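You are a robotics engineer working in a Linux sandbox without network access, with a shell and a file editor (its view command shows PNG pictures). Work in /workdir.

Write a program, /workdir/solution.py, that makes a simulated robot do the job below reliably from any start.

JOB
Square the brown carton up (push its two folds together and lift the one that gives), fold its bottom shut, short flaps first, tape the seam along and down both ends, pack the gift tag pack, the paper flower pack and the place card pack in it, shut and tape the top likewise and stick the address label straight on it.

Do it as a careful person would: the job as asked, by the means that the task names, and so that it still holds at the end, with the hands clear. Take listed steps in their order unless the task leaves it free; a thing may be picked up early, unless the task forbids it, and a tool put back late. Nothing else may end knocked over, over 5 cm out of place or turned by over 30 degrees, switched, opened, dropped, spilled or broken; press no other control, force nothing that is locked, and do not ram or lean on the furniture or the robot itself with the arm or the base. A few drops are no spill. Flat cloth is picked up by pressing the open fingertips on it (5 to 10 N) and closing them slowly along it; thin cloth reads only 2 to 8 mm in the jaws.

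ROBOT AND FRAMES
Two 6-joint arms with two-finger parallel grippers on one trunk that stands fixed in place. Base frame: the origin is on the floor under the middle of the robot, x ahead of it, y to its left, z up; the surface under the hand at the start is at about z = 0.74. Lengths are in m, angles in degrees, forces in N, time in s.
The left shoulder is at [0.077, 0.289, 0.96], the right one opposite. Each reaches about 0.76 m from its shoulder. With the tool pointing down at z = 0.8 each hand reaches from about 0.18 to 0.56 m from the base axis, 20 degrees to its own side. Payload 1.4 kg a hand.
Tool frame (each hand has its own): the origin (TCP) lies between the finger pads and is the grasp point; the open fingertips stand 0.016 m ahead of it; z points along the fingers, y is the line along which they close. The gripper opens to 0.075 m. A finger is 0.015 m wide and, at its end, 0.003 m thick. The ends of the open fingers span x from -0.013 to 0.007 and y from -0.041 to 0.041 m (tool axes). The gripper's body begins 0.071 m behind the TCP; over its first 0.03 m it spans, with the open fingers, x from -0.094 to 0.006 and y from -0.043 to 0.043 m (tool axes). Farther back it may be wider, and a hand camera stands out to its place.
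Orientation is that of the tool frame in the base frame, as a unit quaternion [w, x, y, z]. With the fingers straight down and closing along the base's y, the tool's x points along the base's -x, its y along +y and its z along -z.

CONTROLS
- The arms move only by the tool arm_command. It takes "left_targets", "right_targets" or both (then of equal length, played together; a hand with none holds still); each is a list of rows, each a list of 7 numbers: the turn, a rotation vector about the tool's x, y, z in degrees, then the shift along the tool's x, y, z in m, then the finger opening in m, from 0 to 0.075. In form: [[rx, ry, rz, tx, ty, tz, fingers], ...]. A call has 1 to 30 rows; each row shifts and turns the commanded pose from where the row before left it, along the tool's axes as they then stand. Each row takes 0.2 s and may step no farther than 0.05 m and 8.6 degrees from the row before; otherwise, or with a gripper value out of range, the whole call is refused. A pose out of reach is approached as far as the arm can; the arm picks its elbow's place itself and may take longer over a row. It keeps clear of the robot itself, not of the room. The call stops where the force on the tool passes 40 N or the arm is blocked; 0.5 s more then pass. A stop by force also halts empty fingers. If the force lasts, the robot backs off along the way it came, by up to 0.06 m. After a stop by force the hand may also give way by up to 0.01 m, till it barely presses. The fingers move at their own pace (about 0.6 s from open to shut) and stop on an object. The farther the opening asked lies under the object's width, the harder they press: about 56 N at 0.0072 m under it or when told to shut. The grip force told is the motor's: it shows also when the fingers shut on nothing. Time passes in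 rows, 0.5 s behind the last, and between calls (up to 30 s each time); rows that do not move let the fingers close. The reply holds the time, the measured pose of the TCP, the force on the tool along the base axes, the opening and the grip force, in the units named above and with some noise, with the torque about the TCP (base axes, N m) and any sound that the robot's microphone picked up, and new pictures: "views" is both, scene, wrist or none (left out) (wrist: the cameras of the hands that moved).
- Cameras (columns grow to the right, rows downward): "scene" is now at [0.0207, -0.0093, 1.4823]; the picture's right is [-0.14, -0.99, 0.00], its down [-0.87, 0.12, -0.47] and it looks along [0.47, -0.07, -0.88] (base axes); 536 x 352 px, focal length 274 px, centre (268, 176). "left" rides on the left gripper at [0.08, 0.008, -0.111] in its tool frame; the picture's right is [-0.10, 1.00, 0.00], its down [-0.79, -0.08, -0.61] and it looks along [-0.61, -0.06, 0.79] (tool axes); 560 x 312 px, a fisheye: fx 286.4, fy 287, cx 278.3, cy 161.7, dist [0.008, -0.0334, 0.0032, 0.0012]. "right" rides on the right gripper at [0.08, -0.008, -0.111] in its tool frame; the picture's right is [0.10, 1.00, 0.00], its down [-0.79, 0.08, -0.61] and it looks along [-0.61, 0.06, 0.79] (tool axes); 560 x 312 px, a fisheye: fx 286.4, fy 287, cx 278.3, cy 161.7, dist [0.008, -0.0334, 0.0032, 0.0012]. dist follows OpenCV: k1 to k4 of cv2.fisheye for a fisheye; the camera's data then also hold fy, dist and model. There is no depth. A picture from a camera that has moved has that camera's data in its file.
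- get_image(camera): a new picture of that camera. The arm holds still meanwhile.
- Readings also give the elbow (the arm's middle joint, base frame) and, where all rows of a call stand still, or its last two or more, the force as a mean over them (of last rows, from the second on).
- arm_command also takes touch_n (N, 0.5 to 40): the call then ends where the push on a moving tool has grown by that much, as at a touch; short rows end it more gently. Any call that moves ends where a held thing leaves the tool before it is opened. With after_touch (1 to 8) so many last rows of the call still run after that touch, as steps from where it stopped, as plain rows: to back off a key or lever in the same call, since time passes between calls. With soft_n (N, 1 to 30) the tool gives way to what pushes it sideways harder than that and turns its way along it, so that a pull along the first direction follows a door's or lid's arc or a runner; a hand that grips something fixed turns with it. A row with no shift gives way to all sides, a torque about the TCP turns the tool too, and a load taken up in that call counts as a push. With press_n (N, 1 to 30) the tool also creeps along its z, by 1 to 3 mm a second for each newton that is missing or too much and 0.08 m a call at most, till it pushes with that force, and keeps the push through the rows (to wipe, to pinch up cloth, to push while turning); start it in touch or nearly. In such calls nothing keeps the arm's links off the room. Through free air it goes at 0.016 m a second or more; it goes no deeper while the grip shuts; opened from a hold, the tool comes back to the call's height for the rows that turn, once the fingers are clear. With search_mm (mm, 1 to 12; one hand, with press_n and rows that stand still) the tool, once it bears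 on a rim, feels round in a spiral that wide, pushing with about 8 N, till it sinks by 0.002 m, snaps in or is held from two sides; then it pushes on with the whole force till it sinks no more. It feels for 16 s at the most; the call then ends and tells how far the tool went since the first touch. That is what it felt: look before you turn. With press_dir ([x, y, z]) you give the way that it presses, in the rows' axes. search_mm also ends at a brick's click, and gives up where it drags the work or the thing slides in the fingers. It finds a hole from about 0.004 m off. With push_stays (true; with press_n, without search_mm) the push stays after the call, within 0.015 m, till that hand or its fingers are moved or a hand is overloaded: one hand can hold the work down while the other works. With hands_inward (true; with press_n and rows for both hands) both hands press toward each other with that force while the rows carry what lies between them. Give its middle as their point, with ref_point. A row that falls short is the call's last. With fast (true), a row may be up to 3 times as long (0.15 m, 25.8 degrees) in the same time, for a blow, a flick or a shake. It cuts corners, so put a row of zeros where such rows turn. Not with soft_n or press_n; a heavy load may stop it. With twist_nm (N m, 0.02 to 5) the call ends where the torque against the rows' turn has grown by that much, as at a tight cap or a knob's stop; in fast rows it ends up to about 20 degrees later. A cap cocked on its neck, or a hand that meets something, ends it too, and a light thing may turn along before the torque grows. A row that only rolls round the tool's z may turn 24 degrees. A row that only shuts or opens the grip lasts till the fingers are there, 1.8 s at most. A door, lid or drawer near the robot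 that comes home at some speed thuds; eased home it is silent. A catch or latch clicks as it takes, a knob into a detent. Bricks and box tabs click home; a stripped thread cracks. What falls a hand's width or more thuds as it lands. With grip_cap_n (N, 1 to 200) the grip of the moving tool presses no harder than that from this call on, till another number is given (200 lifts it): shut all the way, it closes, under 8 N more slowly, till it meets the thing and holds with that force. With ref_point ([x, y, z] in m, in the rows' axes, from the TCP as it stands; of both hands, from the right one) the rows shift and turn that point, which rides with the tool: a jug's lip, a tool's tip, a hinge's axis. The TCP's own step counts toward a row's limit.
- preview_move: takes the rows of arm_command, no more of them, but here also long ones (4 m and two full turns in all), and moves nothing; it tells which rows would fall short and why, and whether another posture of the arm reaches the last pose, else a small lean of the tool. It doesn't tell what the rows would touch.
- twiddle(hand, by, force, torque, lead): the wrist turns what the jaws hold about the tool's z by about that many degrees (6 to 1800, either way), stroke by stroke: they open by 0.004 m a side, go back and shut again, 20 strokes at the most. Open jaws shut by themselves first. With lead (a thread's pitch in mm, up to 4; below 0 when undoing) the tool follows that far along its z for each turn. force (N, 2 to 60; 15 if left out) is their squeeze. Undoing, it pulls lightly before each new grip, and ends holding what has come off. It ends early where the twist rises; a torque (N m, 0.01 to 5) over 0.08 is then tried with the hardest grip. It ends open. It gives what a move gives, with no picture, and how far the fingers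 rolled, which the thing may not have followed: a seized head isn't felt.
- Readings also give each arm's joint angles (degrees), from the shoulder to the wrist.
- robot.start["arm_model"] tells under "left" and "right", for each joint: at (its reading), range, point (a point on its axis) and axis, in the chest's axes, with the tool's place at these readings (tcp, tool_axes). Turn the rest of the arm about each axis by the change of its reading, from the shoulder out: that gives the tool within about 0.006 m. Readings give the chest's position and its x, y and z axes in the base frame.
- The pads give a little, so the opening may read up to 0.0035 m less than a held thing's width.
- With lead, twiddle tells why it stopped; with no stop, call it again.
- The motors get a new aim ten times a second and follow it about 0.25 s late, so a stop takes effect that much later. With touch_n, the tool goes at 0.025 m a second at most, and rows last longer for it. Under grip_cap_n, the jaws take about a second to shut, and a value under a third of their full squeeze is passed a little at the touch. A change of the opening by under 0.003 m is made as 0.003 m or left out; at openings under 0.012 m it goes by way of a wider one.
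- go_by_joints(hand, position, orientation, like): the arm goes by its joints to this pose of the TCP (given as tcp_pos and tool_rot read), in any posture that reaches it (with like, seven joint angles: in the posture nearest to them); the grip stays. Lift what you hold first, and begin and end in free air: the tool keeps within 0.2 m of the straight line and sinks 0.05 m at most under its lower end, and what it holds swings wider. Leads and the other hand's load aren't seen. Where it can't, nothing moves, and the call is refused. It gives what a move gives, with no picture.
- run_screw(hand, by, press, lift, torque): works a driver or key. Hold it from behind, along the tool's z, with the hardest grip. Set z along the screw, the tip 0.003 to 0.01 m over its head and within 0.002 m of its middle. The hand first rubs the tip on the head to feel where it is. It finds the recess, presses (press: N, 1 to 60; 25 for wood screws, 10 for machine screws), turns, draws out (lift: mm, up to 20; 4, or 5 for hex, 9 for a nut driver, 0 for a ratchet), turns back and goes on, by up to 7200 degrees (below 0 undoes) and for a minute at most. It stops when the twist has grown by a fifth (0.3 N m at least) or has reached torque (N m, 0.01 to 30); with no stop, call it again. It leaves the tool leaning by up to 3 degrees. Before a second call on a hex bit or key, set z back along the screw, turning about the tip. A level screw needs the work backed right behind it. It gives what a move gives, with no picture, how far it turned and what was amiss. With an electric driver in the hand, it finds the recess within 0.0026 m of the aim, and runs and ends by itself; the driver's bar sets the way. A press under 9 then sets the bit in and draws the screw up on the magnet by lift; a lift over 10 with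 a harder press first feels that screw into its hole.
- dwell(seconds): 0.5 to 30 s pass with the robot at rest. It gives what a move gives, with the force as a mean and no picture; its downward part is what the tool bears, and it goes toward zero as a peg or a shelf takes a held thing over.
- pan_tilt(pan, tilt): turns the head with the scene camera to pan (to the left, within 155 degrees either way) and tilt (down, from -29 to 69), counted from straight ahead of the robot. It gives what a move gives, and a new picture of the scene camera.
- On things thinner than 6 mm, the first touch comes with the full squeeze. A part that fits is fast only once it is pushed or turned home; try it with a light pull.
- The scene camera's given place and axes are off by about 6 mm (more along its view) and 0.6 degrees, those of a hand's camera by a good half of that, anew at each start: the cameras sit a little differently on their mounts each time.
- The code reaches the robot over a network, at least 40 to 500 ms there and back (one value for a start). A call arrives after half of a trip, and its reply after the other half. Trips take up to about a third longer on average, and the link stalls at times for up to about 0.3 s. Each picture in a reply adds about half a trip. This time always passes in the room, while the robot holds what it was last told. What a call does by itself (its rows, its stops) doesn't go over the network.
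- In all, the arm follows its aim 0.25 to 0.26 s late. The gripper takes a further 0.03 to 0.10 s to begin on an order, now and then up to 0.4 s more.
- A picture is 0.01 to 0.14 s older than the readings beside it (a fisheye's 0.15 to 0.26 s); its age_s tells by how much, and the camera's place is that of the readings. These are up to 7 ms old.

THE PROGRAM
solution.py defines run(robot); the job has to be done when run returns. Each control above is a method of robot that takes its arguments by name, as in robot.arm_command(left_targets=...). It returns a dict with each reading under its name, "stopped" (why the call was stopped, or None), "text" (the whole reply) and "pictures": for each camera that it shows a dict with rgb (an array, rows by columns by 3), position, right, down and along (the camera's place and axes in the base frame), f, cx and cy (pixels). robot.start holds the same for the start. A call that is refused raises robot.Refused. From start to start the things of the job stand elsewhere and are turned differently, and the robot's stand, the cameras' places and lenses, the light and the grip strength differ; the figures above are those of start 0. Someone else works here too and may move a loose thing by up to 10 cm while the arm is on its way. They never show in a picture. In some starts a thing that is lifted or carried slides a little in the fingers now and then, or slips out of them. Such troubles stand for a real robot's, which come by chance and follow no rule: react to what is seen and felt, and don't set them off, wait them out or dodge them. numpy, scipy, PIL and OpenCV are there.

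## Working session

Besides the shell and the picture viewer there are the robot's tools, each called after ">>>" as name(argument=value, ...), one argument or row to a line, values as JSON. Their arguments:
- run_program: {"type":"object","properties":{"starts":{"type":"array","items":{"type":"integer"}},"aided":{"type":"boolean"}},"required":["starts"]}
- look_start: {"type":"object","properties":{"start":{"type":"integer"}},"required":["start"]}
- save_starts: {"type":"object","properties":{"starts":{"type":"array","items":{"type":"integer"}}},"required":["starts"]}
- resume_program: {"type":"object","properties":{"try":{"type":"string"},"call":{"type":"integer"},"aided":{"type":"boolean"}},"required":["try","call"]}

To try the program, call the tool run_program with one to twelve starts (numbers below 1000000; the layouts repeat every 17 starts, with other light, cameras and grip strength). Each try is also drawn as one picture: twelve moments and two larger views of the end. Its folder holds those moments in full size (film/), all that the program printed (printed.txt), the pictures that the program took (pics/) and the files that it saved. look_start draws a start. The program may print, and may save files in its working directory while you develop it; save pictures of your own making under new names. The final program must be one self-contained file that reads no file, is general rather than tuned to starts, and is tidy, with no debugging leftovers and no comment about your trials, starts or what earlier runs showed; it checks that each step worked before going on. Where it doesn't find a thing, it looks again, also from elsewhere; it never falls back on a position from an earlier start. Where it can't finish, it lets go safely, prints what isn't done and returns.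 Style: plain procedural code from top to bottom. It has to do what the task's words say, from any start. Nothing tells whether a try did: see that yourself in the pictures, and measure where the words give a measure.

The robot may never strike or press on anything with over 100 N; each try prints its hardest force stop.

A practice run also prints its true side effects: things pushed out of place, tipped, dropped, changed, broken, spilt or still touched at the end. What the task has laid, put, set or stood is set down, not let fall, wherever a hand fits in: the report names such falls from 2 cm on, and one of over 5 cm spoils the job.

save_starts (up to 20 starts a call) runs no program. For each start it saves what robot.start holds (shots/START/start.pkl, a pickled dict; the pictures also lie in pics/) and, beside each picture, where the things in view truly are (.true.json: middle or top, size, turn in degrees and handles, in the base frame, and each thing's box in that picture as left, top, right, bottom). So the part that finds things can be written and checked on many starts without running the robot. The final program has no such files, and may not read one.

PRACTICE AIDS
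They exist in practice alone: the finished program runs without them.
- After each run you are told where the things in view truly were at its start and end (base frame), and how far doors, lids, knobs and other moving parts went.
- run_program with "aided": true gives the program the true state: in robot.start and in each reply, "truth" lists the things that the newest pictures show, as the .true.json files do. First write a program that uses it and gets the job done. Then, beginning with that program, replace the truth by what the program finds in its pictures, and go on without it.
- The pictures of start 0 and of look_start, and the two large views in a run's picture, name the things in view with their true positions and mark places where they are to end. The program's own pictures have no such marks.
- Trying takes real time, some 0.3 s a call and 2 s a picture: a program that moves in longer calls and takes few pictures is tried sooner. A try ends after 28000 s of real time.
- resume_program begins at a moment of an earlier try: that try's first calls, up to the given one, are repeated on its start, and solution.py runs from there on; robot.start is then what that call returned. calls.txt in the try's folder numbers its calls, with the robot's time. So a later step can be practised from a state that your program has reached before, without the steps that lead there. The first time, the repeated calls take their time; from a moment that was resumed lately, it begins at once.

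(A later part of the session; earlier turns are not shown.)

```bash
cd /workdir && cat src/g_carton.py src/h_fold.py
```

```text
# ---------------------------------------------------------------- the carton, once it is squared

LENGTH, WIDTH, HEIGHT, FLAP = 0.224, 0.154, 0.091, 0.076
STANCES = {'lying': (TABLE + 0.0785, rot(Y, -90)), 'on its flaps': (TABLE + 0.1215, np.eye(3)), 'upright': (TABLE + 0.0475, np.eye(3))}
LONG, SHORT = slice(4, 6), slice(6, 8)


def carton_parts(v):
    """The numbers are x, y, turn and shear, then how far the upper and any lower flaps (far, near, left, right) lean inward."""
    height, axes = STANCES[S['stance']]
    across = rot(Z, v[3]) @ X
    height -= (S['stance'] == 'lying') * (1 - cos(v[3])) * WIDTH / 2
    parts = [block(NOTHING, vec(WIDTH + 0.003, LENGTH + 0.003, HEIGHT), np.column_stack([across, Y, Z]))]
    for k, angle in enumerate(v[4:]):
        up, short = (Z, -Z)[k // 4], k // 2 % 2
        hinge, along, size = ((across * WIDTH / 2, Y, LENGTH - 0.01), (Y * LENGTH / 2, across, WIDTH - 0.008))[short]
        hinge = hinge * (1, -1)[k % 2]
        way = up * cos(angle) - unit(hinge - along * (hinge @ along)) * sin(angle)
        parts.append(block(hinge + up * (HEIGHT / 2 - 0.003 * short) + way * FLAP / 2, vec(size, FLAP, 0.003),
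                           np.column_stack([along, way, np.cross(along, way)])))
    return [('brown', corners @ axes.T + Z * height) for corners in parts]


def carton_model(v):
    return placed(carton_parts(v), v)


def note_carton(v):
    note('carton', v, carton_parts(v))


def foresee(stance, v):
    """Keeps a way in which the carton may stand after the next moves; the last of them is the intended one."""
    S['guesses'] = [(stance, v)] + (S['guesses'] or [(S['stance'], WHERE['carton'])])


def foresee_flaps(pair, angle):
    v = WHERE['carton'].copy()
    v[pair] = angle
    foresee(S['stance'], v)


def carton():
    """The middle of the carton's rim, and its axes: y lies along the seam."""
    v = WHERE['carton']
    return flat(v, STANCES[S['stance']][0] + HEIGHT / 2), rot(Z, v[2])


def lookout(h):
    """A pose from which the hand's camera sees the carton from the hand's own side."""
    target = flat(WHERE['carton'], STANCES[S['stance']][0] + 0.03)
    poses = []
    for azimuth, tilt, distance in ((60, 55, 0.34), (45, 58, 0.34), (75, 55, 0.34), (60, 45, 0.32), (35, 50, 0.32), (90, 50, 0.32)):
        sight = rot(Z, -SIDE[h] * azimuth) @ rot(Y, -tilt) @ DOWN
        R = sight @ rot(Y, 25)
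        poses.append((target - sight[:, 2] * distance - R @ CAMERA, R, []))
    return max(poses, key=lambda goal: min(3, leeway(ik(h, *goal[:2])), room_gap(h, ik(h, *goal[:2]), 0.075) * 100))


def carton_fits(pics, guesses, turns):
    """Lays the carton on the pictures in one guessed way after another. Gives the share that fits, the stance and the numbers."""
    for S['stance'], guess in guesses:
        spread = np.r_[0.01, 0.01, 5, 2, np.full(len(guess) - 4, 5)]
        for pic, reach in zip([None] + pics, (0, 0.13, 0.04, 0.04)):
            start = guess if pic is None else search(pic, carton_model, guess, reach, turns)[0]
            v, share = fit(pics, carton_model, start, spread, (12, 12, 8, 5, 3, 3))
            yield share, S['stance'], v


def watch(turns=(-8, 0, 8), enough=0.5):
    """Looks at the carton with the head's and the free hands' cameras and notes how it stands."""
    hands = [h for h in HANDS if not S['held'][h]]
    for _ in range(3):
        guesses = S['guesses'] or [(S['stance'], WHERE['carton'])]
        S['stance'], expected = guesses[0]
        note_carton(expected)
        travel(grip=0.075, **{h: lookout(h) for h in hands})
        pics, fits = [look(camera) for camera in ['scene'] + hands], []
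        for found in carton_fits(pics, guesses, turns):
            fits.append(found)
            if found[0] > enough:
                break
        share, S['stance'], v = max(fits, key=lambda found: found[0])
        S['seen'] = ('carton', len(fits), round(float(share), 2))  #dev
        note_carton(v)
        if share <= 0.36:
            travel(**AWAY)
            pic = look('scene')
            fits = [(*search(pic, carton_model, guess, 0.16, np.arange(-90, 90, 10)), S['stance']) for S['stance'], guess in guesses]
            v, _, S['stance'] = max(fits, key=lambda found: found[1])
            note_carton(v)
        elif np.linalg.norm(v[:2] - expected[:2]) < 0.06:
            S['guesses'] = []
            return pics
        S['guesses'] = [(S['stance'], v)] + guesses
    raise Trouble('the carton does not look as it should')


def has_moved(name, model):
    """Tells from a picture of the scene whether a thing has left its place, and notes the new one."""
    pic = look('scene')
    here = search(pic, model, WHERE[name], 0.003, (0,))[1]
    v, match = search(pic, model, WHERE[name], 0.13, (-20, -10, 0, 10, 20))
    S['seen'] = (name, round(float(here), 2), round(float(match), 2))  #dev
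    if match < here + 0.04 or np.linalg.norm(v[:2] - WHERE[name][:2]) < 0.009:
        return False
    note(name, v, carton_parts(v) if name == 'carton' else None)
    return True


def approach(goal, *stage, grip=0.0, hands=HANDS):
    """Brings the hands to goal(h, *stage) beside the carton, and makes sure that it is still there."""
    confirmed = False
    for _ in range(4):
        before = WHERE['carton']
        travel(grip=grip, **{h: goal(h, *stage) for h in hands})
        if confirmed or not has_moved('carton', carton_model):
            return
        watch()
        confirmed = np.linalg.norm(WHERE['carton'][:2] - before[:2]) < 0.008
    raise Trouble('the carton does not stay in its place')


def working_spot(y=-0.17, wanted=0.155):
    """Where the carton can be worked on, near this y and with its middle about that far from the other things."""
    spots = np.array([(x, y, 0.76) for x in np.arange(0.41, 0.451, 0.01) for y in np.arange(-0.26, -0.165, 0.01)])
    room = np.min([outside(spots, box) for name in (*PACKS, 'feeder') for box in ROOM.get(name, ())], 0)
    usual = vec(0.43 + 0.15 * (WHERE['carton'][0] - 0.43), y, 0.76)
    return flat(spots[np.argmax(3 * np.minimum(room, wanted) - np.linalg.norm((spots - usual) * (2, 1, 1), axis=1))])


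# ---------------------------------------------------------------- squaring the carton and folding its flaps

def squaring_place():
    """The nearest place where both hands can work on the flat carton, and from where it need not go to the right, which would skew it."""
    v = WHERE['flat carton']
    return vec(np.clip(v[0], 0.41, 0.44), min(v[1], -0.245), np.clip(v[2], -4, 4))


def find_flat_carton():
    travel(**{h: (flat(WHERE['flat carton'], 0.92) + vec(-0.07, SIDE[h] * 0.3, 0), rot(Y, -20) @ DOWN, []) for h in HANDS})
    if not locate('flat carton', look('scene'), WHERE['flat carton'], 0.13, np.arange(-36, 37, 6)):
        find_again('flat carton')
        note('flat carton', np.r_[WHERE['flat carton'][:2], wrap(WHERE['flat carton'][2], 180)])


def line_up():
    """Slides the flat carton under two fingertips to where it can be squared."""
    def goal(h, v, up, down=0.0, drag=NOTHING):
        s = SIDE[h]
        return tip(flat(v, 0.751 - 0.002 * s + up) + rot(Z, v[2]) @ Y * s * 0.12, rot(X, -s * 20) @ rot(Y, lean) @ DOWN, drag - Z * down)
    for _ in range(4):
        v, wanted = WHERE['flat carton'], squaring_place()
        if np.all(np.abs(wanted - v) < (0.02, 0.02, 6)):
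            return
        lean = 8 if wanted[0] > v[0] + 0.01 else -12
        travel(grip=0.0, **{h: goal(h, v, 0.05) for h in HANDS})
        if not has_moved('flat carton', model_of('flat carton')):
            drag = {h: 3 * unit(goal(h, wanted, 0)[0] - goal(h, v, 0)[0]) for h in HANDS}
            both(goal, [(v, 0.016)], step=0.018)
            both(goal, [(v, 0), (v, 0, 4), (v, 0, 8)], step=0.008)
            go(**{h: [goal(h, v + (wanted - v) * t, 0, 8, drag[h]) for t in (0.1, 0.4, 0.7, 1)] for h in HANDS}, step=0.012)
            both(goal, [(wanted, 0), (wanted, 0.05)], step=0.02)
            note('flat carton', wanted)
        find_flat_carton()
    raise Trouble('the flat carton does not slide')


def flex(height, push):
    """Pushes the folds together and lifts the right one half way, once. Tells whether it gave.

    A flat carton gives only to a push along the plane between its layers. So the left fingers' corner rests on the table,
    and the right fingers' corner is set at this height above it."""
    corner = {h: vec(0.006, -SIDE[h] * 0.003, 0.016) for h in HANDS}
    level = dict.fromkeys(HANDS, TABLE)
    v = WHERE['flat carton']
    W = rot(Z, v[2])

    def goal(h, out, up=None, angle=2.0, force=0.0):
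        s = SIDE[h]
        R = W @ rot(X, -s * 22) @ rot(Y, -20) @ DOWN
        if h == 'left':
            y, z = 0.185 + max(out, 0.006), 0.002 if up is None else up
        else:
            y, z = -0.035 - 0.15 * cos(angle) - out, 0.15 * (sin(angle) - sin(2)) + (height if up is None else up)
        at = flat(v, level[h] + z) + W @ Y * (y - s * 0.0003 * force)
        return at - R @ corner[h], R, [(W @ vec(0, -s * force, -0.12 * force * (s > 0)), corner[h])]

    def place(h):
        return pose(h)[0] + pose(h)[1] @ corner[h]

    def span():
        return np.linalg.norm(place('left') - place('right'))
    travel(grip=0.0, **{h: goal(h, 0.014, 0.045) for h in HANDS})
    if has_moved('flat carton', model_of('flat carton')):
        return False
    both(goal, [(0.014, 0.014)], step=0.016)
    both(goal, [(0.014, -0.005)], step=0.0065)
    S['level'] = {h: place(h)[2] + 0.28 * (place(h)[2] - TABLE + 0.005) - 0.0022 for h in HANDS}
    level.update(S['level'])
    both(goal, [(0.014, 0.012), (0.007, 0.012), (0.007,)], step=0.007)
    level['right'] += S['level']['right'] + height - place('right')[2]
    both(goal, [(-0.008,), (-0.008, None, 2, 5)], step=0.005)
    gave = False
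    if span() > 0.353:
        both(goal, [(-0.006, None, *w) for w in ((2, push), (8, push), (14, push - 2), (22, 12), (32, 8), (46, 5))], step=0.01)
        gave = 0.33 < span() < 0.355
        if gave:
            call('dwell', seconds=3)
        both(goal, [(-0.006, None, angle, 4) for angle in (32, 18, 6)], step=0.016)
    pushed = (place('left') - flat(v)) @ W @ Y - 0.185
    both(goal, [(0.016, 0.013), (0.016, 0.05)], step=0.016)
    note('flat carton', v + flat(W @ Y * pushed))
    return gave


def ease_creases():
    for height, push in ((0.0105, 19), (0.009, 22), (0.0105, 22), (0.012, 22), (0.0105, 24), (0.0075, 24)):
        find_flat_carton()
        line_up()
        if flex(height, push):
            S['stance'] = 'lying'
            note_carton(np.r_[WHERE['flat carton'], -82, np.zeros(8)])
            del ROOM['flat carton']
            return
    raise Trouble('neither fold of the carton gives')


def square():
    """Pushes the folds together, lifts the right one and folds it well over, since it springs back."""
    def at(y, z):
        v = WHERE['carton']
        return flat(v, z) + rot(Z, v[2]) @ Y * (0.106 - 0.075 * sin(v[3]) + y)

    def hand(y, z, lean, fy=0, fz=0):
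        W = rot(Z, WHERE['carton'][2])
        return tip(at(y, z), W @ rot(X, lean) @ rot(Y, -20) @ DOWN, W @ vec(0, fy, fz))

    def lifter(angle, lean, fy, fz, shift=0.0, deep=0.012):
        return hand(shift - 0.213 - 0.152 * cos(angle) + deep * sin(lean) - 0.004 * cos(lean),
                    0.744 + 0.152 * sin(angle) - deep * cos(lean) - 0.004 * sin(lean), lean, fy, fz)
    if WHERE['carton'][3] > -7:
        return
    approach(lambda h: hand(0.018, 0.79, -20) if h == 'left' else hand(-0.385, 0.79, 3))
    shift = np.clip(WHERE['flat carton'][1] + 0.125 - at(0, 0)[1], -0.055, 0)
    for shear in (-65, -45, -25, 0):
        foresee('lying', np.r_[at(shift * (shear > -30) - 0.111 + 0.075 * sin(shear), 0)[:2], WHERE['carton'][2], shear, np.zeros(8)])
    left, right = (S['level'][h] + 0.003 for h in HANDS)
    go(left=[hand(0.018, left + 0.01, -20)], right=[hand(-0.385, right + 0.01, 3)], step=0.02)
    go(left=[hand(0.016, left + 0.001, -20), hand(0.005, left, -20, -3, -3), hand(0.005, left, -20, -12, -6)],
       right=[hand(-0.383, right + 0.001, 3), hand(-0.374, right + 0.001, 3, 3), hand(-0.367, right + 0.001, 3, 14, -1)], step=0.007)
    go(left=[hand(0.005, left + up, -20, fy, fz) for up, fy, fz in ((0, -12, -6), (0, -10, -6), (0.001, -6, -4), (0.002, -3, -2),
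                                                                    (0.004, -2, 0), (0.009, -2, 0), (0.017, -2, 0))],
       right=[lifter(9, 3, 14, -1, deep=0.008)] + [lifter(*w, -1) for w in ((16, 3, 12), (30, 0, 8), (45, -5, 4), (60, -15, 3),
                                                                             (72, -22, 3), (84, -30, 3))], step=0.012)
    go(left=[hand(0.005 + shift, 0.76, -25, -3), hand(0.007 + shift, 0.756, -35, -1)],
       right=[lifter(84, -30, 2, -1, shift), lifter(98, -40, 3, -8, shift)], step=0.012)
    go(left=[hand(0.02 + shift, 0.82, -25), hand(0.06 + shift, 0.89, -25), hand(0.215 + shift, 0.94, -25)])
    go(right=[lifter(angle, -35, 1, -4, shift) for angle in (115, 128, 138)], step=0.012)
    call('dwell', seconds=11)
    go(right=[lifter(angle, -30, 0, -1, shift) for angle in (120, 105, 90)] + [hand(-0.25 + shift, 0.91, -25), hand(-0.3 + shift, 0.94, -10)], step=0.015)
    watch()
    if WHERE['carton'][3] < -7:
        raise Trouble('the carton does not stay square')


def stand_up():
    """Pinches the upper flap that faces the robot and stands the carton on its far end, at the working spot."""
    def pinch(hinge, heading, slope, back=0.0):
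        F = rot(Z, heading) @ rot(Y, slope)
        z = F @ rot(Z, -10) @ X
        return hinge - F[:, 0] * (0.052 + back), frame(z, np.cross(-F[:, 2], z)), []

    def before(h, lower, back):
        W = rot(Z, WHERE['carton'][2])
        return pinch(flat(WHERE['carton'], 0.894) - W @ (X * HEIGHT / 2 + lower * vec(0.012, 0, 0.022)), WHERE['carton'][2], 35, back)

    def tipped(angle, slope, lift=0.0, back=0.0):
        return pinch(S['spot'] + vec(-0.075, 0, TABLE + lift) + rot(Y, angle) @ vec(-HEIGHT - (0.004 if taped else FLAP), 0, 0.15), 0, slope, back)
    if S['stance'] != 'lying':
        return
    taped = len(WHERE['carton']) == 8
    S['spot'] = working_spot(-0.21, 0.2) if taped else working_spot()
    if not 0.385 < WHERE['carton'][0] < 0.5:
        slide_to_spot()
    travel(left=AWAY['left'])
    approach(before, 0.3, 0.07, grip=0.07, hands=['right'])
    go(right=[before('right', 1, 0.04), before('right', 1, 0)], step=0.02)
    go(right=[before('right', 0, 0)], grip=0.0, hold=3, step=0.01)
    if gap('right') < 0.001:
        raise Trouble('the flap is not in the fingers')
    foresee('lying', np.r_[S['spot'][:2] - (0.06, 0), 0, WHERE['carton'][3:]])
    foresee('upright' if taped else 'on its flaps', np.r_[S['spot'][:2], 0, WHERE['carton'][3:]])
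    aloft = flat(WHERE['carton'], 0.94 if taped else 0.978) - X * 0.02
    go(right=[pinch(aloft, WHERE['carton'][2], 62), tipped(68, 75, 0.028)], step=0.016)
    go(right=[tipped(68, 75), tipped(78, 76), tipped(90, 76)], step=0.012)
    fingers('right', 0.05)
    go(right=[tipped(90, 65, back=0.055)], step=0.02)
    watch()
    if S['stance'] == 'lying':
        raise Trouble('the carton does not stand')


RAMPS = {'left': rot(X, -45) @ rot(Y, -35) @ rot(Z, -90) @ DOWN, 'right': rot(X, 46) @ rot(Y, -4) @ DOWN}


def spread_long_flaps():
    """Bends the long flaps outward, out of the short ones' way, by pressing the fingers' slopes on their edges."""
    def goal(h, angle, out=0, down=0, up=0.0):
        (rim, W), s = carton(), SIDE[h]
        return tip(rim + W @ vec(-s * (0.051 + FLAP * sin(angle)), s * 0.02, FLAP * cos(angle) - 0.012 + up), W @ RAMPS[h], W @ vec(-s * out, 0, -down))
    if WHERE['carton'][LONG].max() < -6:
        return
    approach(goal, 0, 0, 0, 0.045)
    foresee_flaps(LONG, -12)
    both(goal, [(0, 0, 0, 0.005), (0, 1, 1), (10, 2.5, 5), (20, 3, 6), (28, 3, 6)], step=0.008, hold=10)
    both(goal, [(10,), (0,), (0, 0, 0, 0.05)], step=0.015)
    watch()
    if WHERE['carton'][LONG].max() > 1:
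        raise Trouble('a long flap leans inward')


def spread_short_flaps():
    """Bends the short flaps outward, out of the hand's way."""
    def goal(h, angle, out=0, down=0, up=0.0):
        (rim, W), s = carton(), SIDE[h]
        return tip(rim + W @ vec(0, s * (0.087 + FLAP * sin(angle)), FLAP * cos(angle) - 0.02 + up),
                   W @ rot(X, -s * 45) @ rot(Z, -s * 90) @ DOWN, W @ vec(0, s * out, -down))
    if WHERE['carton'][SHORT].max() < -12:
        return
    approach(goal, 0, 0, 0, 0.05)
    foresee_flaps(SHORT, -24)
    both(goal, [(0, 0, 0, 0.005), (0, 1, 1), (10, 2, 3), (25, 2, 4), (45, 2, 4)], step=0.01, hold=10)
    both(goal, [(20,), (0,), (0, 0, 0, 0.05)], step=0.02)
    watch()
    if WHERE['carton'][SHORT].max() > -5:
        raise Trouble('a short flap stays in the way')


def fold_short_flaps():
    """Folds the short flaps far into the carton and holds them there, so that they spring back to about level."""
    def goal(h, angle, radius=0.058, out=0.0, force=0.0):
        (rim, W), s = carton(), SIDE[h]
        return tip(rim + W @ (vec(0, s * 0.108, -0.004) + rot(X, s * angle) @ vec(0, s * (0.004 + out), radius)),
                   W @ rot(Y, -12) @ rot(X, -s * np.interp(angle, (0, 90, 150), (48, 37, 26))) @ rot(Z, -s * 90) @ DOWN,
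                   W @ rot(X, s * angle) @ Y * -s * force)
    approach(goal, 0, 0.11, 0.06)
    foresee_flaps(SHORT, 88)
    both(goal, [(0, 0.045, 0.06), (0, 0.05, 0.03)], step=0.02)
    both(goal, [(0, 0.05)] + [(angle, 0.058, 0, 3.5) for angle in range(15, 151, 15)], step=0.01)
    call('dwell', seconds=6)
    depth = carton()[0][2] - max(fingertips(h)[2] for h in HANDS)
    print('depth %.3f' % depth, end=' ')  #dev
    both(goal, [(110,), (90,), (70,), (50,), (20, 0.1, 0.03)], step=0.015)
    watch()
    if depth < 0.02 or WHERE['carton'][SHORT].min() < 55:
        raise Trouble('a short flap does not fold')


def fold_long_flaps():
    """Folds the long flaps shut and holds them there. They spring back to about 50 degrees."""
    def goal(h, angle, inward=0, down=0, up=0.0):
        (rim, W), s = carton(), SIDE[h]
        angle = min(0, WHERE['carton'][LONG][HANDS.index(h)]) if angle is None else angle
        u = FLAP * sin(angle) - 0.025
        v = max(FLAP * cos(angle) - 0.008, u * cos(angle) / max(sin(angle), 1e-3) + 0.003)
        return tip(rim + W @ vec(s * (FLAP - u), s * 0.035, v + up), W @ RAMPS[h], W @ vec(-s * inward, 0, -down))
    approach(goal, None, 0, 0, 0.035)
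    foresee_flaps(LONG, 52)
    both(goal, [(None, 0, 0, 0.005), (None, 1, 1), (10, 2.5, 6), (20, 3, 8)], step=0.008)
    both(goal, [(32, 3, 8), (45, 2, 7), (60, 1, 7), (75, 0.5, 7), (90, 0, 8)], step=0.01)
    call('dwell', seconds=8)
    height = max(fingertips(h)[2] for h in HANDS) - carton()[0][2]
    print('height %.3f' % height, end=' ')  #dev
    both(goal, [(75,), (60,), (50,), (45, 0, 0, 0.04)], step=0.015)
    watch()
    if height > 0.018 or WHERE['carton'][LONG].min() < 30:
        raise Trouble('a long flap does not fold')


def open_up():
    straighten(20)
    spread_long_flaps()
    spread_short_flaps()


def fold_shut():
    straighten(20)
    if WHERE['carton'][LONG].max() < 35:
        spread_long_flaps()
        fold_short_flaps()
    fold_long_flaps()
    S['strips'] = [0, 0]
```

>>> run_program(
  starts=[8,15,23,13],
  aided=true,
)

```text
start 8: the program ran to its end; ended at 998 s after 525 calls; force stops 0; side effects: none; picture: runs/084_start8/film.png
truly, at the start (base frame, m): brown carton middle [0.303, -0.14, 0.742], turned -86.0 degrees; gift tag pack middle [0.221, 0.04, 0.752], turned -95.0 degrees; brown carton inside top [0.263, -0.142, 0.818], turned -86.0 degrees; paper flower pack middle [0.212, 0.163, 0.757], turned -102.0 degrees; place card pack middle [0.328, 0.085, 0.755], turned 113.0 degrees; address label middle [0.483, 0.095, 0.815], turned -79.0 degrees; label feeder middle [0.516, 0.102, 0.777], turned -79.0 degrees; brown carton left wall middle [0.3, -0.104, 0.748], turned to 2.0 degrees (shut 90.0, open 0.0); brown carton front bottom flap middle [0.219, -0.145, 0.742], turned to 0.0 degrees (shut 90.0, open 0.0); brown carton back wall middle [0.312, -0.289, 0.751], turned to 178.0 degrees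 (shut 90.0, open 0.0); brown carton left bottom flap middle [0.221, -0.11, 0.748], turned to 0.0 degrees (shut 90.0, open 0.0); brown carton back bottom flap middle [0.228, -0.294, 0.751], turned to 0.0 degrees (shut 90.0, open 0.0); brown carton front top flap middle [0.386, -0.134, 0.742], turned to 0.0 degrees (shut 90.0, open 0.0); brown carton left top flap middle [0.38, -0.099, 0.748], turned to 0.0 degrees (shut 90.0, open 0.0); brown carton back top flap middle [0.396, -0.284, 0.751], turned to 0.0 degrees (shut 90.0, open 0.0); blue tape gun middle [0.364, -0.493, 0.769], turned -4.0 degrees
truly, at the end (base frame, m): brown carton middle [0.507, -0.161, 0.787], turned -88.0 degrees; brown carton inside top [0.43, -0.164, 0.748], turned -88.0 degrees; address label middle [0.403, -0.172, 0.835], turned 179.0 degrees; blue tape gun middle [0.365, -0.492, 0.769], turned -5.0 degrees; brown carton right wall middle [0.434, -0.279, 0.787], turned to 87.4 degrees (shut 90.0, open 0.0); brown carton right top flap middle [0.431, -0.241, 0.829], turned to 90.6 degrees (shut 90.0, open 0.0)
truly, parts that move: brown carton left wall turns from 90 (shut) to 0 (open) degrees: 2 at the start, 2 to 133.1 on the way, 87.4 at the end; brown carton front bottom flap turns from 90 (shut) to 0 (open) degrees: 0 at the start, -24 to 90.4 on the way, 90.2 at the end; brown carton back wall turns from 90 (shut) to 0 (open) degrees: 178 at the start, 46.9 to 178 on the way, 92.6 at the end; brown carton left bottom flap turns from 90 (shut) to 0 (open) degrees: 0 at the start, 0 to 154 on the way, 89.8 at the end; brown carton back bottom flap turns from 90 (shut) to 0 (open) degrees: 0 at the start, -27.1 to 90.3 on the way, 90 at the end; brown carton front top flap turns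 from 90 (shut) to 0 (open) degrees: 0 at the start, -20.3 to 90.4 on the way, 90.3 at the end; brown carton left top flap turns from 90 (shut) to 0 (open) degrees: 0 at the start, -52.6 to 152.3 on the way, 90.9 at the end; brown carton back top flap turns from 90 (shut) to 0 (open) degrees: 0 at the start, -29.1 to 90.4 on the way, 90.2 at the end
#44 find #44 find #56 layi #76 easi #90 squa  [ 0 -6] -1 sh-1 [ 40 -19   4]
#103 stan  [ 2 -5] -1 sh-5 [ 42 -16  -1]
depth 0.053 height 0.002 #131 fold 
tape [-100   33   41] #164 tapi #182 push_round (10, 0.6) [ 0 -8] -1 sh-3 [ 44 -18  73]
#200 turn #230 tapi #240 tipp  [-1 -2] -1 sh-3 [ 43 -21  -4]
#253 stan  [ 1 -4] -0 sh-3 [ 42 -21   0]
has_moved False ('carton', 0.27, 0.27)
#269 spread_short_flaps (8, 0.49) [ 0 -6] -1 sh-3 [ 42 -21  -1]
Trouble in spreading the top flaps: a short flap stays in the way
   at #269 t515 [('open_up', 1293), ('spread_short_flaps', 1246)]
#285 spread_short_flaps (8, 0.48) [ 0 -8] -0 sh-3 [ 42 -21  -1]
Trouble in spreading the top flaps: a short flap stays in the way
   at #285 t543 [('open_up', 1293), ('spread_short_flaps', 1246)]
#301 spre   #306 ['slide:1686', 'pack:1776'] left hand out of reach, approached as far as the arm can: row 3 (row 3: the arm would meet the robot's body; short by 0.014 m and 0.0 degrees)
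Trouble in packing the gift tag pack: a move is out of reach
   at #306 t582 [('pack', 1776), ('slide', 1686)]
set 2 seen [42. -1.] -93 (0.87, np.float64(0.64)) [42, 4, 19] 88.0 0 #337 pack 
set -1 seen [-26.  -2.] -91 (0.85, np.float64(0.7)) [-27, 0, 23] 89.0 3 #359 pack 
set 2 seen [-26.  -1.] -2 (0.62, np.float64(0.9)) [-23, 2, 55] -1.0 3 #372 pack 
#376 look depth 0.053 height 0.002 #396 fold 
tape [-100   52   61] #429 tapi #447 turn tape [-100   37   51] #480 tapi label 0.00 label 0.90 #509 stic #509  [-27.   3.   2.] 179.0 0 [0.835, 0.836] carton -88.0 []
#521 putt #525 taki The job is done.

start 15: the program ran to its end; ended at 720 s after 385 calls; force stops 0; side effects: none; picture: runs/084_start15/film.png
truly, at the start (base frame, m): brown carton middle [0.317, -0.05, 0.742], turned -90.0 degrees; gift tag pack middle [0.215, 0.121, 0.752], turned 43.0 degrees; brown carton inside top [0.277, -0.05, 0.818], turned -90.0 degrees; paper flower pack middle [0.201, 0.261, 0.757], turned -1.0 degrees; place card pack middle [0.339, 0.147, 0.755], turned 9.0 degrees; address label middle [0.444, 0.2, 0.815], turned -90.0 degrees; brown carton left wall middle [0.317, -0.015, 0.748], turned to 2.0 degrees (shut 90.0, open 0.0); brown carton left top flap middle [0.397, -0.015, 0.748], turned to 0.0 degrees (shut 90.0, open 0.0); brown carton front top flap middle [0.401, -0.05, 0.742], turned to 0.0 degrees (shut 90.0, open 0.0); brown carton left bottom flap middle [0.237, -0.015, 0.748], turned to 0.0 degrees (shut 90.0, open 0.0); brown carton front bottom flap middle [0.233, -0.05, 0.742], turned to 0.0 degrees (shut 90.0, open 0.0); brown carton back wall middle [0.317, -0.2, 0.751], turned to 178.0 degrees (shut 90.0, open 0.0); brown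 carton back top flap middle [0.401, -0.2, 0.751], turned to 0.0 degrees (shut 90.0, open 0.0); brown carton back bottom flap middle [0.233, -0.2, 0.751], turned to 0.0 degrees (shut 90.0, open 0.0); label feeder middle [0.477, 0.2, 0.777], turned -90.0 degrees; carton leaflet middle [0.677, -0.1, 0.873], turned -90.0 degrees
truly, at the end (base frame, m): brown carton middle [0.332, -0.217, 0.787], turned 91.0 degrees; gift tag pack middle [0.447, -0.211, 0.759], turned -89.0 degrees; brown carton inside top [0.409, -0.215, 0.748], turned 91.0 degrees; paper flower pack middle [0.201, 0.261, 0.757], turned -1.0 degrees; place card pack middle [0.339, 0.147, 0.755], turned 9.0 degrees; address label middle [0.444, 0.2, 0.815], turned -90.0 degrees; brown carton left top flap middle [0.412, -0.339, 0.864], turned to -23.6 degrees (shut 90.0, open 0.0); blue tape gun middle [0.417, -0.567, 0.769], turned 35.0 degrees; brown carton front top flap middle [0.327, -0.217, 0.871], turned to -8.1 degrees (shut 90.0, open 0.0); brown carton left wall middle [0.411, -0.324, 0.787], turned to 87.4 degrees (shut 90.0, open 0.0); brown carton left bottom flap middle [0.409, -0.286, 0.746], turned to 89.9 degrees (shut 90.0, open 0.0)
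truly, parts that move: brown carton left wall turns from 90 (shut) to 0 (open) degrees: 2 at the start, 2 to 135 on the way, 87.4 at the end; brown carton left top flap turns from 90 (shut) to 0 (open) degrees: 0 at the start, -47.9 to 0 on the way, -23.6 at the end; brown carton front top flap turns from 90 (shut) to 0 (open) degrees: 0 at the start, -21.4 to 2.9 on the way, -8.1 at the end; brown carton left bottom flap turns from 90 (shut) to 0 (open) degrees: 0 at the start, 0 to 153.4 on the way, 89.9 at the end; brown carton front bottom flap turns from 90 (shut) to 0 (open) degrees: 0 at the start, -23.8 to 90.4 on the way, 90.2 at the end; brown carton back wall turns from 90 (shut) to 0 (open) degrees: 178 at the start, 45 to 178 on the way, 92.6 at the end; brown carton back top flap turns from 90 (shut) to 0 (open) degrees: 0 at the start, -33.2 to 17.3 on the way, -15 at the end; brown carton back bottom flap turns from 90 (shut) to 0 (open) degrees: 0 at the start, -33.2 to 90.3 on the way, 90.1 at the end
#42 find #42 find #54 layi #74 easi #88 squa  [4 2] -1 sh2 [ 41 -19   0]
#101 stan  [3 3] -0 sh-3 [ 43 -16   1]
depth 0.051 height 0.004 #129 fold 
#159 tapi #186 turn tape [ 2 35 38] tape [ 2 47 52] #250 tapi #273 tipp  [3 3] 1 sh-3 [ 36 -20  -2]
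#295 stan  [4 5] -0 sh-3 [ 41 -21   1]
#311 spre set -1 seen [39. -0.] -90 (0.82, np.float64(0.51)) [35, -2, 19] -89.0 0 #333 pack 
  #338 ['slide:1686', 'pack:1776'] left hand out of reach, approached as far as the arm can: row 1 (row 1: the arm would meet the robot's body; short by 0.004 m and 0.0 degrees)
Trouble in packing the paper flower pack: a move is out of reach
   at #338 t637 [('pack', 1776), ('slide', 1686)]
  #352 ['slide:1686', 'pack:1776'] left hand out of reach, approached as far as the arm can: row 2 (row 2: the arm would meet the robot's body; short by 0.015 m and 0.0 degrees)
Trouble in packing the paper flower pack: a move is out of reach
   at #352 t662 [('pack', 1776), ('slide', 1686)]
  #366 ['slide:1686', 'pack:1776'] left hand out of reach, approached as far as the arm can: row 2 (row 2: the arm would meet the robot's body; short by 0.015 m and 0.0 degrees)
Trouble in packing the paper flower pack: a move is out of reach
   at #366 t686 [('pack', 1776), ('slide', 1686)]
  #380 ['slide:1686', 'pack:1776'] left hand out of reach, approached as far as the arm can: row 2 (row 2: the arm would meet the robot's body; short by 0.016 m and 0.0 degrees)
Trouble in packing the paper flower pack: a move is out of reach
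   at #380 t712 [('pack', 1776), ('slide', 1686)]
#385 taki Not done: packing the paper flower pack; packing the place card pack; looking the packed carton over; folding the top shut; taping one half of the top; turning the carton round for the top; taping the other half of the top; sticking the label on; putting the tape gun back.

start 23: the program ran to its end; ended at 994 s after 510 calls; force stops 0; side effects: none; picture: runs/084_start23/film.png
truly, at the start (base frame, m): brown carton middle [0.433, -0.206, 0.742], turned -85.0 degrees; gift tag pack middle [0.306, -0.029, 0.752], turned -80.0 degrees; brown carton inside top [0.394, -0.209, 0.818], turned -85.0 degrees; paper flower pack middle [0.355, 0.135, 0.757], turned 76.0 degrees; place card pack middle [0.464, 0.098, 0.755], turned 61.0 degrees; address label middle [0.577, 0.051, 0.815], turned -83.0 degrees; brown carton front bottom flap middle [0.35, -0.214, 0.742], turned to 0.0 degrees (shut 90.0, open 0.0); brown carton left bottom flap middle [0.35, -0.178, 0.748], turned to 0.0 degrees (shut 90.0, open 0.0); brown carton back bottom flap middle [0.364, -0.363, 0.751], turned to 0.0 degrees (shut 90.0, open 0.0); brown carton left wall middle [0.43, -0.171, 0.748], turned to 2.0 degrees (shut 90.0, open 0.0); brown carton back wall middle [0.447, -0.355, 0.751], turned to 178.0 degrees (shut 90.0, open 0.0); brown carton left top flap middle [0.51, -0.163, 0.748], turned to 0.0 degrees (shut 90.0, open 0.0); brown carton front top flap middle [0.517, -0.198, 0.742], turned to 0.0 degrees (shut 90.0, open 0.0); brown carton back top flap middle [0.531, -0.347, 0.751], turned to 0.0 degrees (shut 90.0, open 0.0); blue tape gun middle [0.504, -0.569, 0.769], turned 4.0 degrees
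truly, at the end (base frame, m): brown carton middle [0.508, -0.173, 0.787], turned -87.0 degrees; brown carton inside top [0.431, -0.177, 0.748], turned -87.0 degrees; address label middle [0.396, -0.185, 0.835], turned -179.0 degrees; brown carton right wall middle [0.437, -0.29, 0.787], turned to 89.2 degrees (shut 90.0, open 0.0); brown carton right top flap middle [0.435, -0.252, 0.829], turned to 91.0 degrees (shut 90.0, open 0.0); blue tape gun middle [0.504, -0.568, 0.769], turned 3.0 degrees
truly, parts that move: brown carton front bottom flap turns from 90 (shut) to 0 (open) degrees: 0 at the start, -21.7 to 90.4 on the way, 90.2 at the end; brown carton left bottom flap turns from 90 (shut) to 0 (open) degrees: 0 at the start, 0 to 151.6 on the way, 89.8 at the end; brown carton back bottom flap turns from 90 (shut) to 0 (open) degrees: 0 at the start, -33 to 90.4 on the way, 90.1 at the end; brown carton left wall turns from 90 (shut) to 0 (open) degrees: 2 at the start, 2 to 135 on the way, 89.2 at the end; brown carton back wall turns from 90 (shut) to 0 (open) degrees: 178 at the start, 45 to 178 on the way, 90.8 at the end; brown carton left top flap turns from 90 (shut) to 0 (open) degrees: 0 at the start, -49.3 to 151.9 on the way, 90.8 at the end; brown carton front top flap turns from 90 (shut) to 0 (open) degrees: 0 at the start, -20.2 to 90.4 on the way, 90.3 at the end; brown carton back top flap turns from 90 (shut) to 0 (open) degrees: 0 at the start, -33.9 to 90.4 on the way, 90.3 at the end
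#41 find #41 find #44 gun err [13 22] 8.8 [0.65 0.2 ] [ 0.661 -0.587 12.772]
#47 gun err [ 3 -3] -1.5 [0.62 0.35] [ 0.651 -0.612  2.485]
#59 layi #71 easi #85 squa  [4 0] -0 sh2 [ 44 -24   6]
#98 stan  [4 0] -1 sh1 [ 44 -20  -2]
depth 0.052 height 0.002 #126 fold 
#156 tapi #183 turn #213 tapi #227 tip_over (16, 0.45) [5 1] 1 sh-1 [ 35 -25   0]
#227 tipp  [5 1] 1 sh-1 [ 35 -25   0]
#249 stan  [6 3] 1 sh-1 [ 42 -26   0]
#265 spre set 4 seen [45. -2.] -91 (0.87, np.float64(0.57)) [43, -6, 19] 88.0 0 #287 pack 
set 1 seen [-28.  -0.] -91 (0.83, np.float64(0.89)) [-31, -2, 24] -92.0 0 #309 pack 
set 1 seen [-18.  -2.] 0 (0.57, np.float64(0.85)) [-21, -4, 56] -1.0 0 #331 pack 
#335 look depth 0.050 height 0.002 #355 fold 
#385 tapi #412 turn Trouble in taping the other half of the top: stopped in row 5 (right hand): the held thing left the tool; the commanded pose is now the measured one
   at #434 t863 [('tape_right_half', 1539), ('lay_strip', 1503), ('swing_gun', 1339)]
#442 insist (8, 0.57) [4 3] -0 sh-1 [ 43 -17   3]
#462 tapi thud label 0.00 #469 feeder err [-1  6] 1.9 [0.76 0.27] [0.609 0.061 8.91 ]
label 0.94 #494 stic #494  [-40.  -6.   2.] -179.0 0 [0.834, 0.835] carton -87.0 []
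#506 putt #510 taki The job is done.

start 13: the program ran to its end; ended at 1130 s after 527 calls; force stops 0; side effects: none; picture: runs/084_start13/film.png
truly, at the start (base frame, m): brown carton middle [0.512, -0.057, 0.742], turned -77.0 degrees; gift tag pack middle [0.389, 0.114, 0.752], turned -101.0 degrees; brown carton inside top [0.473, -0.066, 0.818], turned -77.0 degrees; paper flower pack middle [0.394, 0.259, 0.757], turned 97.0 degrees; place card pack middle [0.504, 0.213, 0.755], turned 158.0 degrees; address label middle [0.648, 0.209, 0.815], turned -107.0 degrees; brown carton left bottom flap middle [0.426, -0.041, 0.748], turned to 0.0 degrees (shut 90.0, open 0.0); brown carton front bottom flap middle [0.43, -0.076, 0.742], turned to 0.0 degrees (shut 90.0, open 0.0); brown carton back bottom flap middle [0.464, -0.222, 0.751], turned to 0.0 degrees (shut 90.0, open 0.0); brown carton left wall middle [0.504, -0.023, 0.748], turned to 2.0 degrees (shut 90.0, open 0.0); brown carton back wall middle [0.546, -0.203, 0.751], turned to 178.0 degrees (shut 90.0, open 0.0); brown carton left top flap middle [0.582, -0.005, 0.748], turned to 0.0 degrees (shut 90.0, open 0.0); label feeder middle [0.679, 0.2, 0.777], turned -107.0 degrees; brown carton front top flap middle [0.594, -0.039, 0.742], turned to 0.0 degrees (shut 90.0, open 0.0); brown carton back top flap middle [0.627, -0.185, 0.751], turned to 0.0 degrees (shut 90.0, open 0.0); blue tape gun middle [0.511, -0.389, 0.769], turned 7.0 degrees
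truly, at the end (base frame, m): brown carton middle [0.516, -0.165, 0.787], turned -86.0 degrees; brown carton inside top [0.439, -0.171, 0.748], turned -86.0 degrees; address label middle [0.411, -0.174, 0.835], turned -176.0 degrees; brown carton right wall middle [0.447, -0.284, 0.787], turned to 88.6 degrees (shut 90.0, open 0.0); brown carton right top flap middle [0.444, -0.246, 0.829], turned to 90.2 degrees (shut 90.0, open 0.0)
truly, parts that move: brown carton left bottom flap turns from 90 (shut) to 0 (open) degrees: 0 at the start, 0 to 153.2 on the way, 89.7 at the end; brown carton front bottom flap turns from 90 (shut) to 0 (open) degrees: 0 at the start, -25.8 to 90.4 on the way, 90.2 at the end; brown carton back bottom flap turns from 90 (shut) to 0 (open) degrees: 0 at the start, -28.4 to 90.4 on the way, 90.1 at the end; brown carton left wall turns from 90 (shut) to 0 (open) degrees: 2 at the start, 2 to 135 on the way, 88.6 at the end; brown carton back wall turns from 90 (shut) to 0 (open) degrees: 178 at the start, 45 to 178 on the way, 91.4 at the end; brown carton left top flap turns from 90 (shut) to 0 (open) degrees: 0 at the start, -46.8 to 152.3 on the way, 90.8 at the end; brown carton front top flap turns from 90 (shut) to 0 (open) degrees: 0 at the start, -23.5 to 90.4 on the way, 90.3 at the end; brown carton back top flap turns from 90 (shut) to 0 (open) degrees: 0 at the start, -29 to 90.3 on the way, 90.2 at the end
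#41 find #41 find #53 layi #73 easi #87 squa  [ 1 -7] -1 sh2 [ 46 -19   2]
#100 stan  [ 2 -7] 1 sh0 [ 43 -17  -1]
depth 0.053 height 0.003 #128 fold 
#158 tapi #176 turn #206 tapi #225 tipp  [ 1 -1] 0 sh-1 [ 43 -21  -3]
#238 stan  [ 2 -2] 0 sh-1 [ 42 -21   0]
#254 spre Trouble in packing the gift tag pack: stopped in row 5 (right hand): the held thing left the tool; the commanded pose is now the measured one
   at #271 t580 [('pack', 1778), ('put_in', 1741), ('travel', 402)]
set 1 seen [41.  1.] -91 (0.81, np.float64(0.51)) [40, 1, 19] 89.0 0 #306 pack 
set 1 seen [-27.  -3.] -90 (0.96, np.float64(0.71)) [-27, 0, 24] -91.0 0 #328 pack 
set -1 seen [-24.  -2.] 0 (0.59, np.float64(0.7)) [-24, 2, 56] 0.0 0 #351 pack 
#355 look depth 0.053 height 0.002 #375 fold 
#405 tapi #423 turn Trouble in taping the other half of the top: stopped in row 2 (right hand): the held thing left the tool; the commanded pose is now the measured one
   at #432 t940 [('tape_right_half', 1539), ('lay_strip', 1484), ('take_gun', 1376)]
#479 tapi label 0.00 label 0.99 #511 stic #511  [-28.   5.   2.] -176.0 0 [0.835, 0.836] carton -86.0 []
#523 putt #527 taki The job is done.
```

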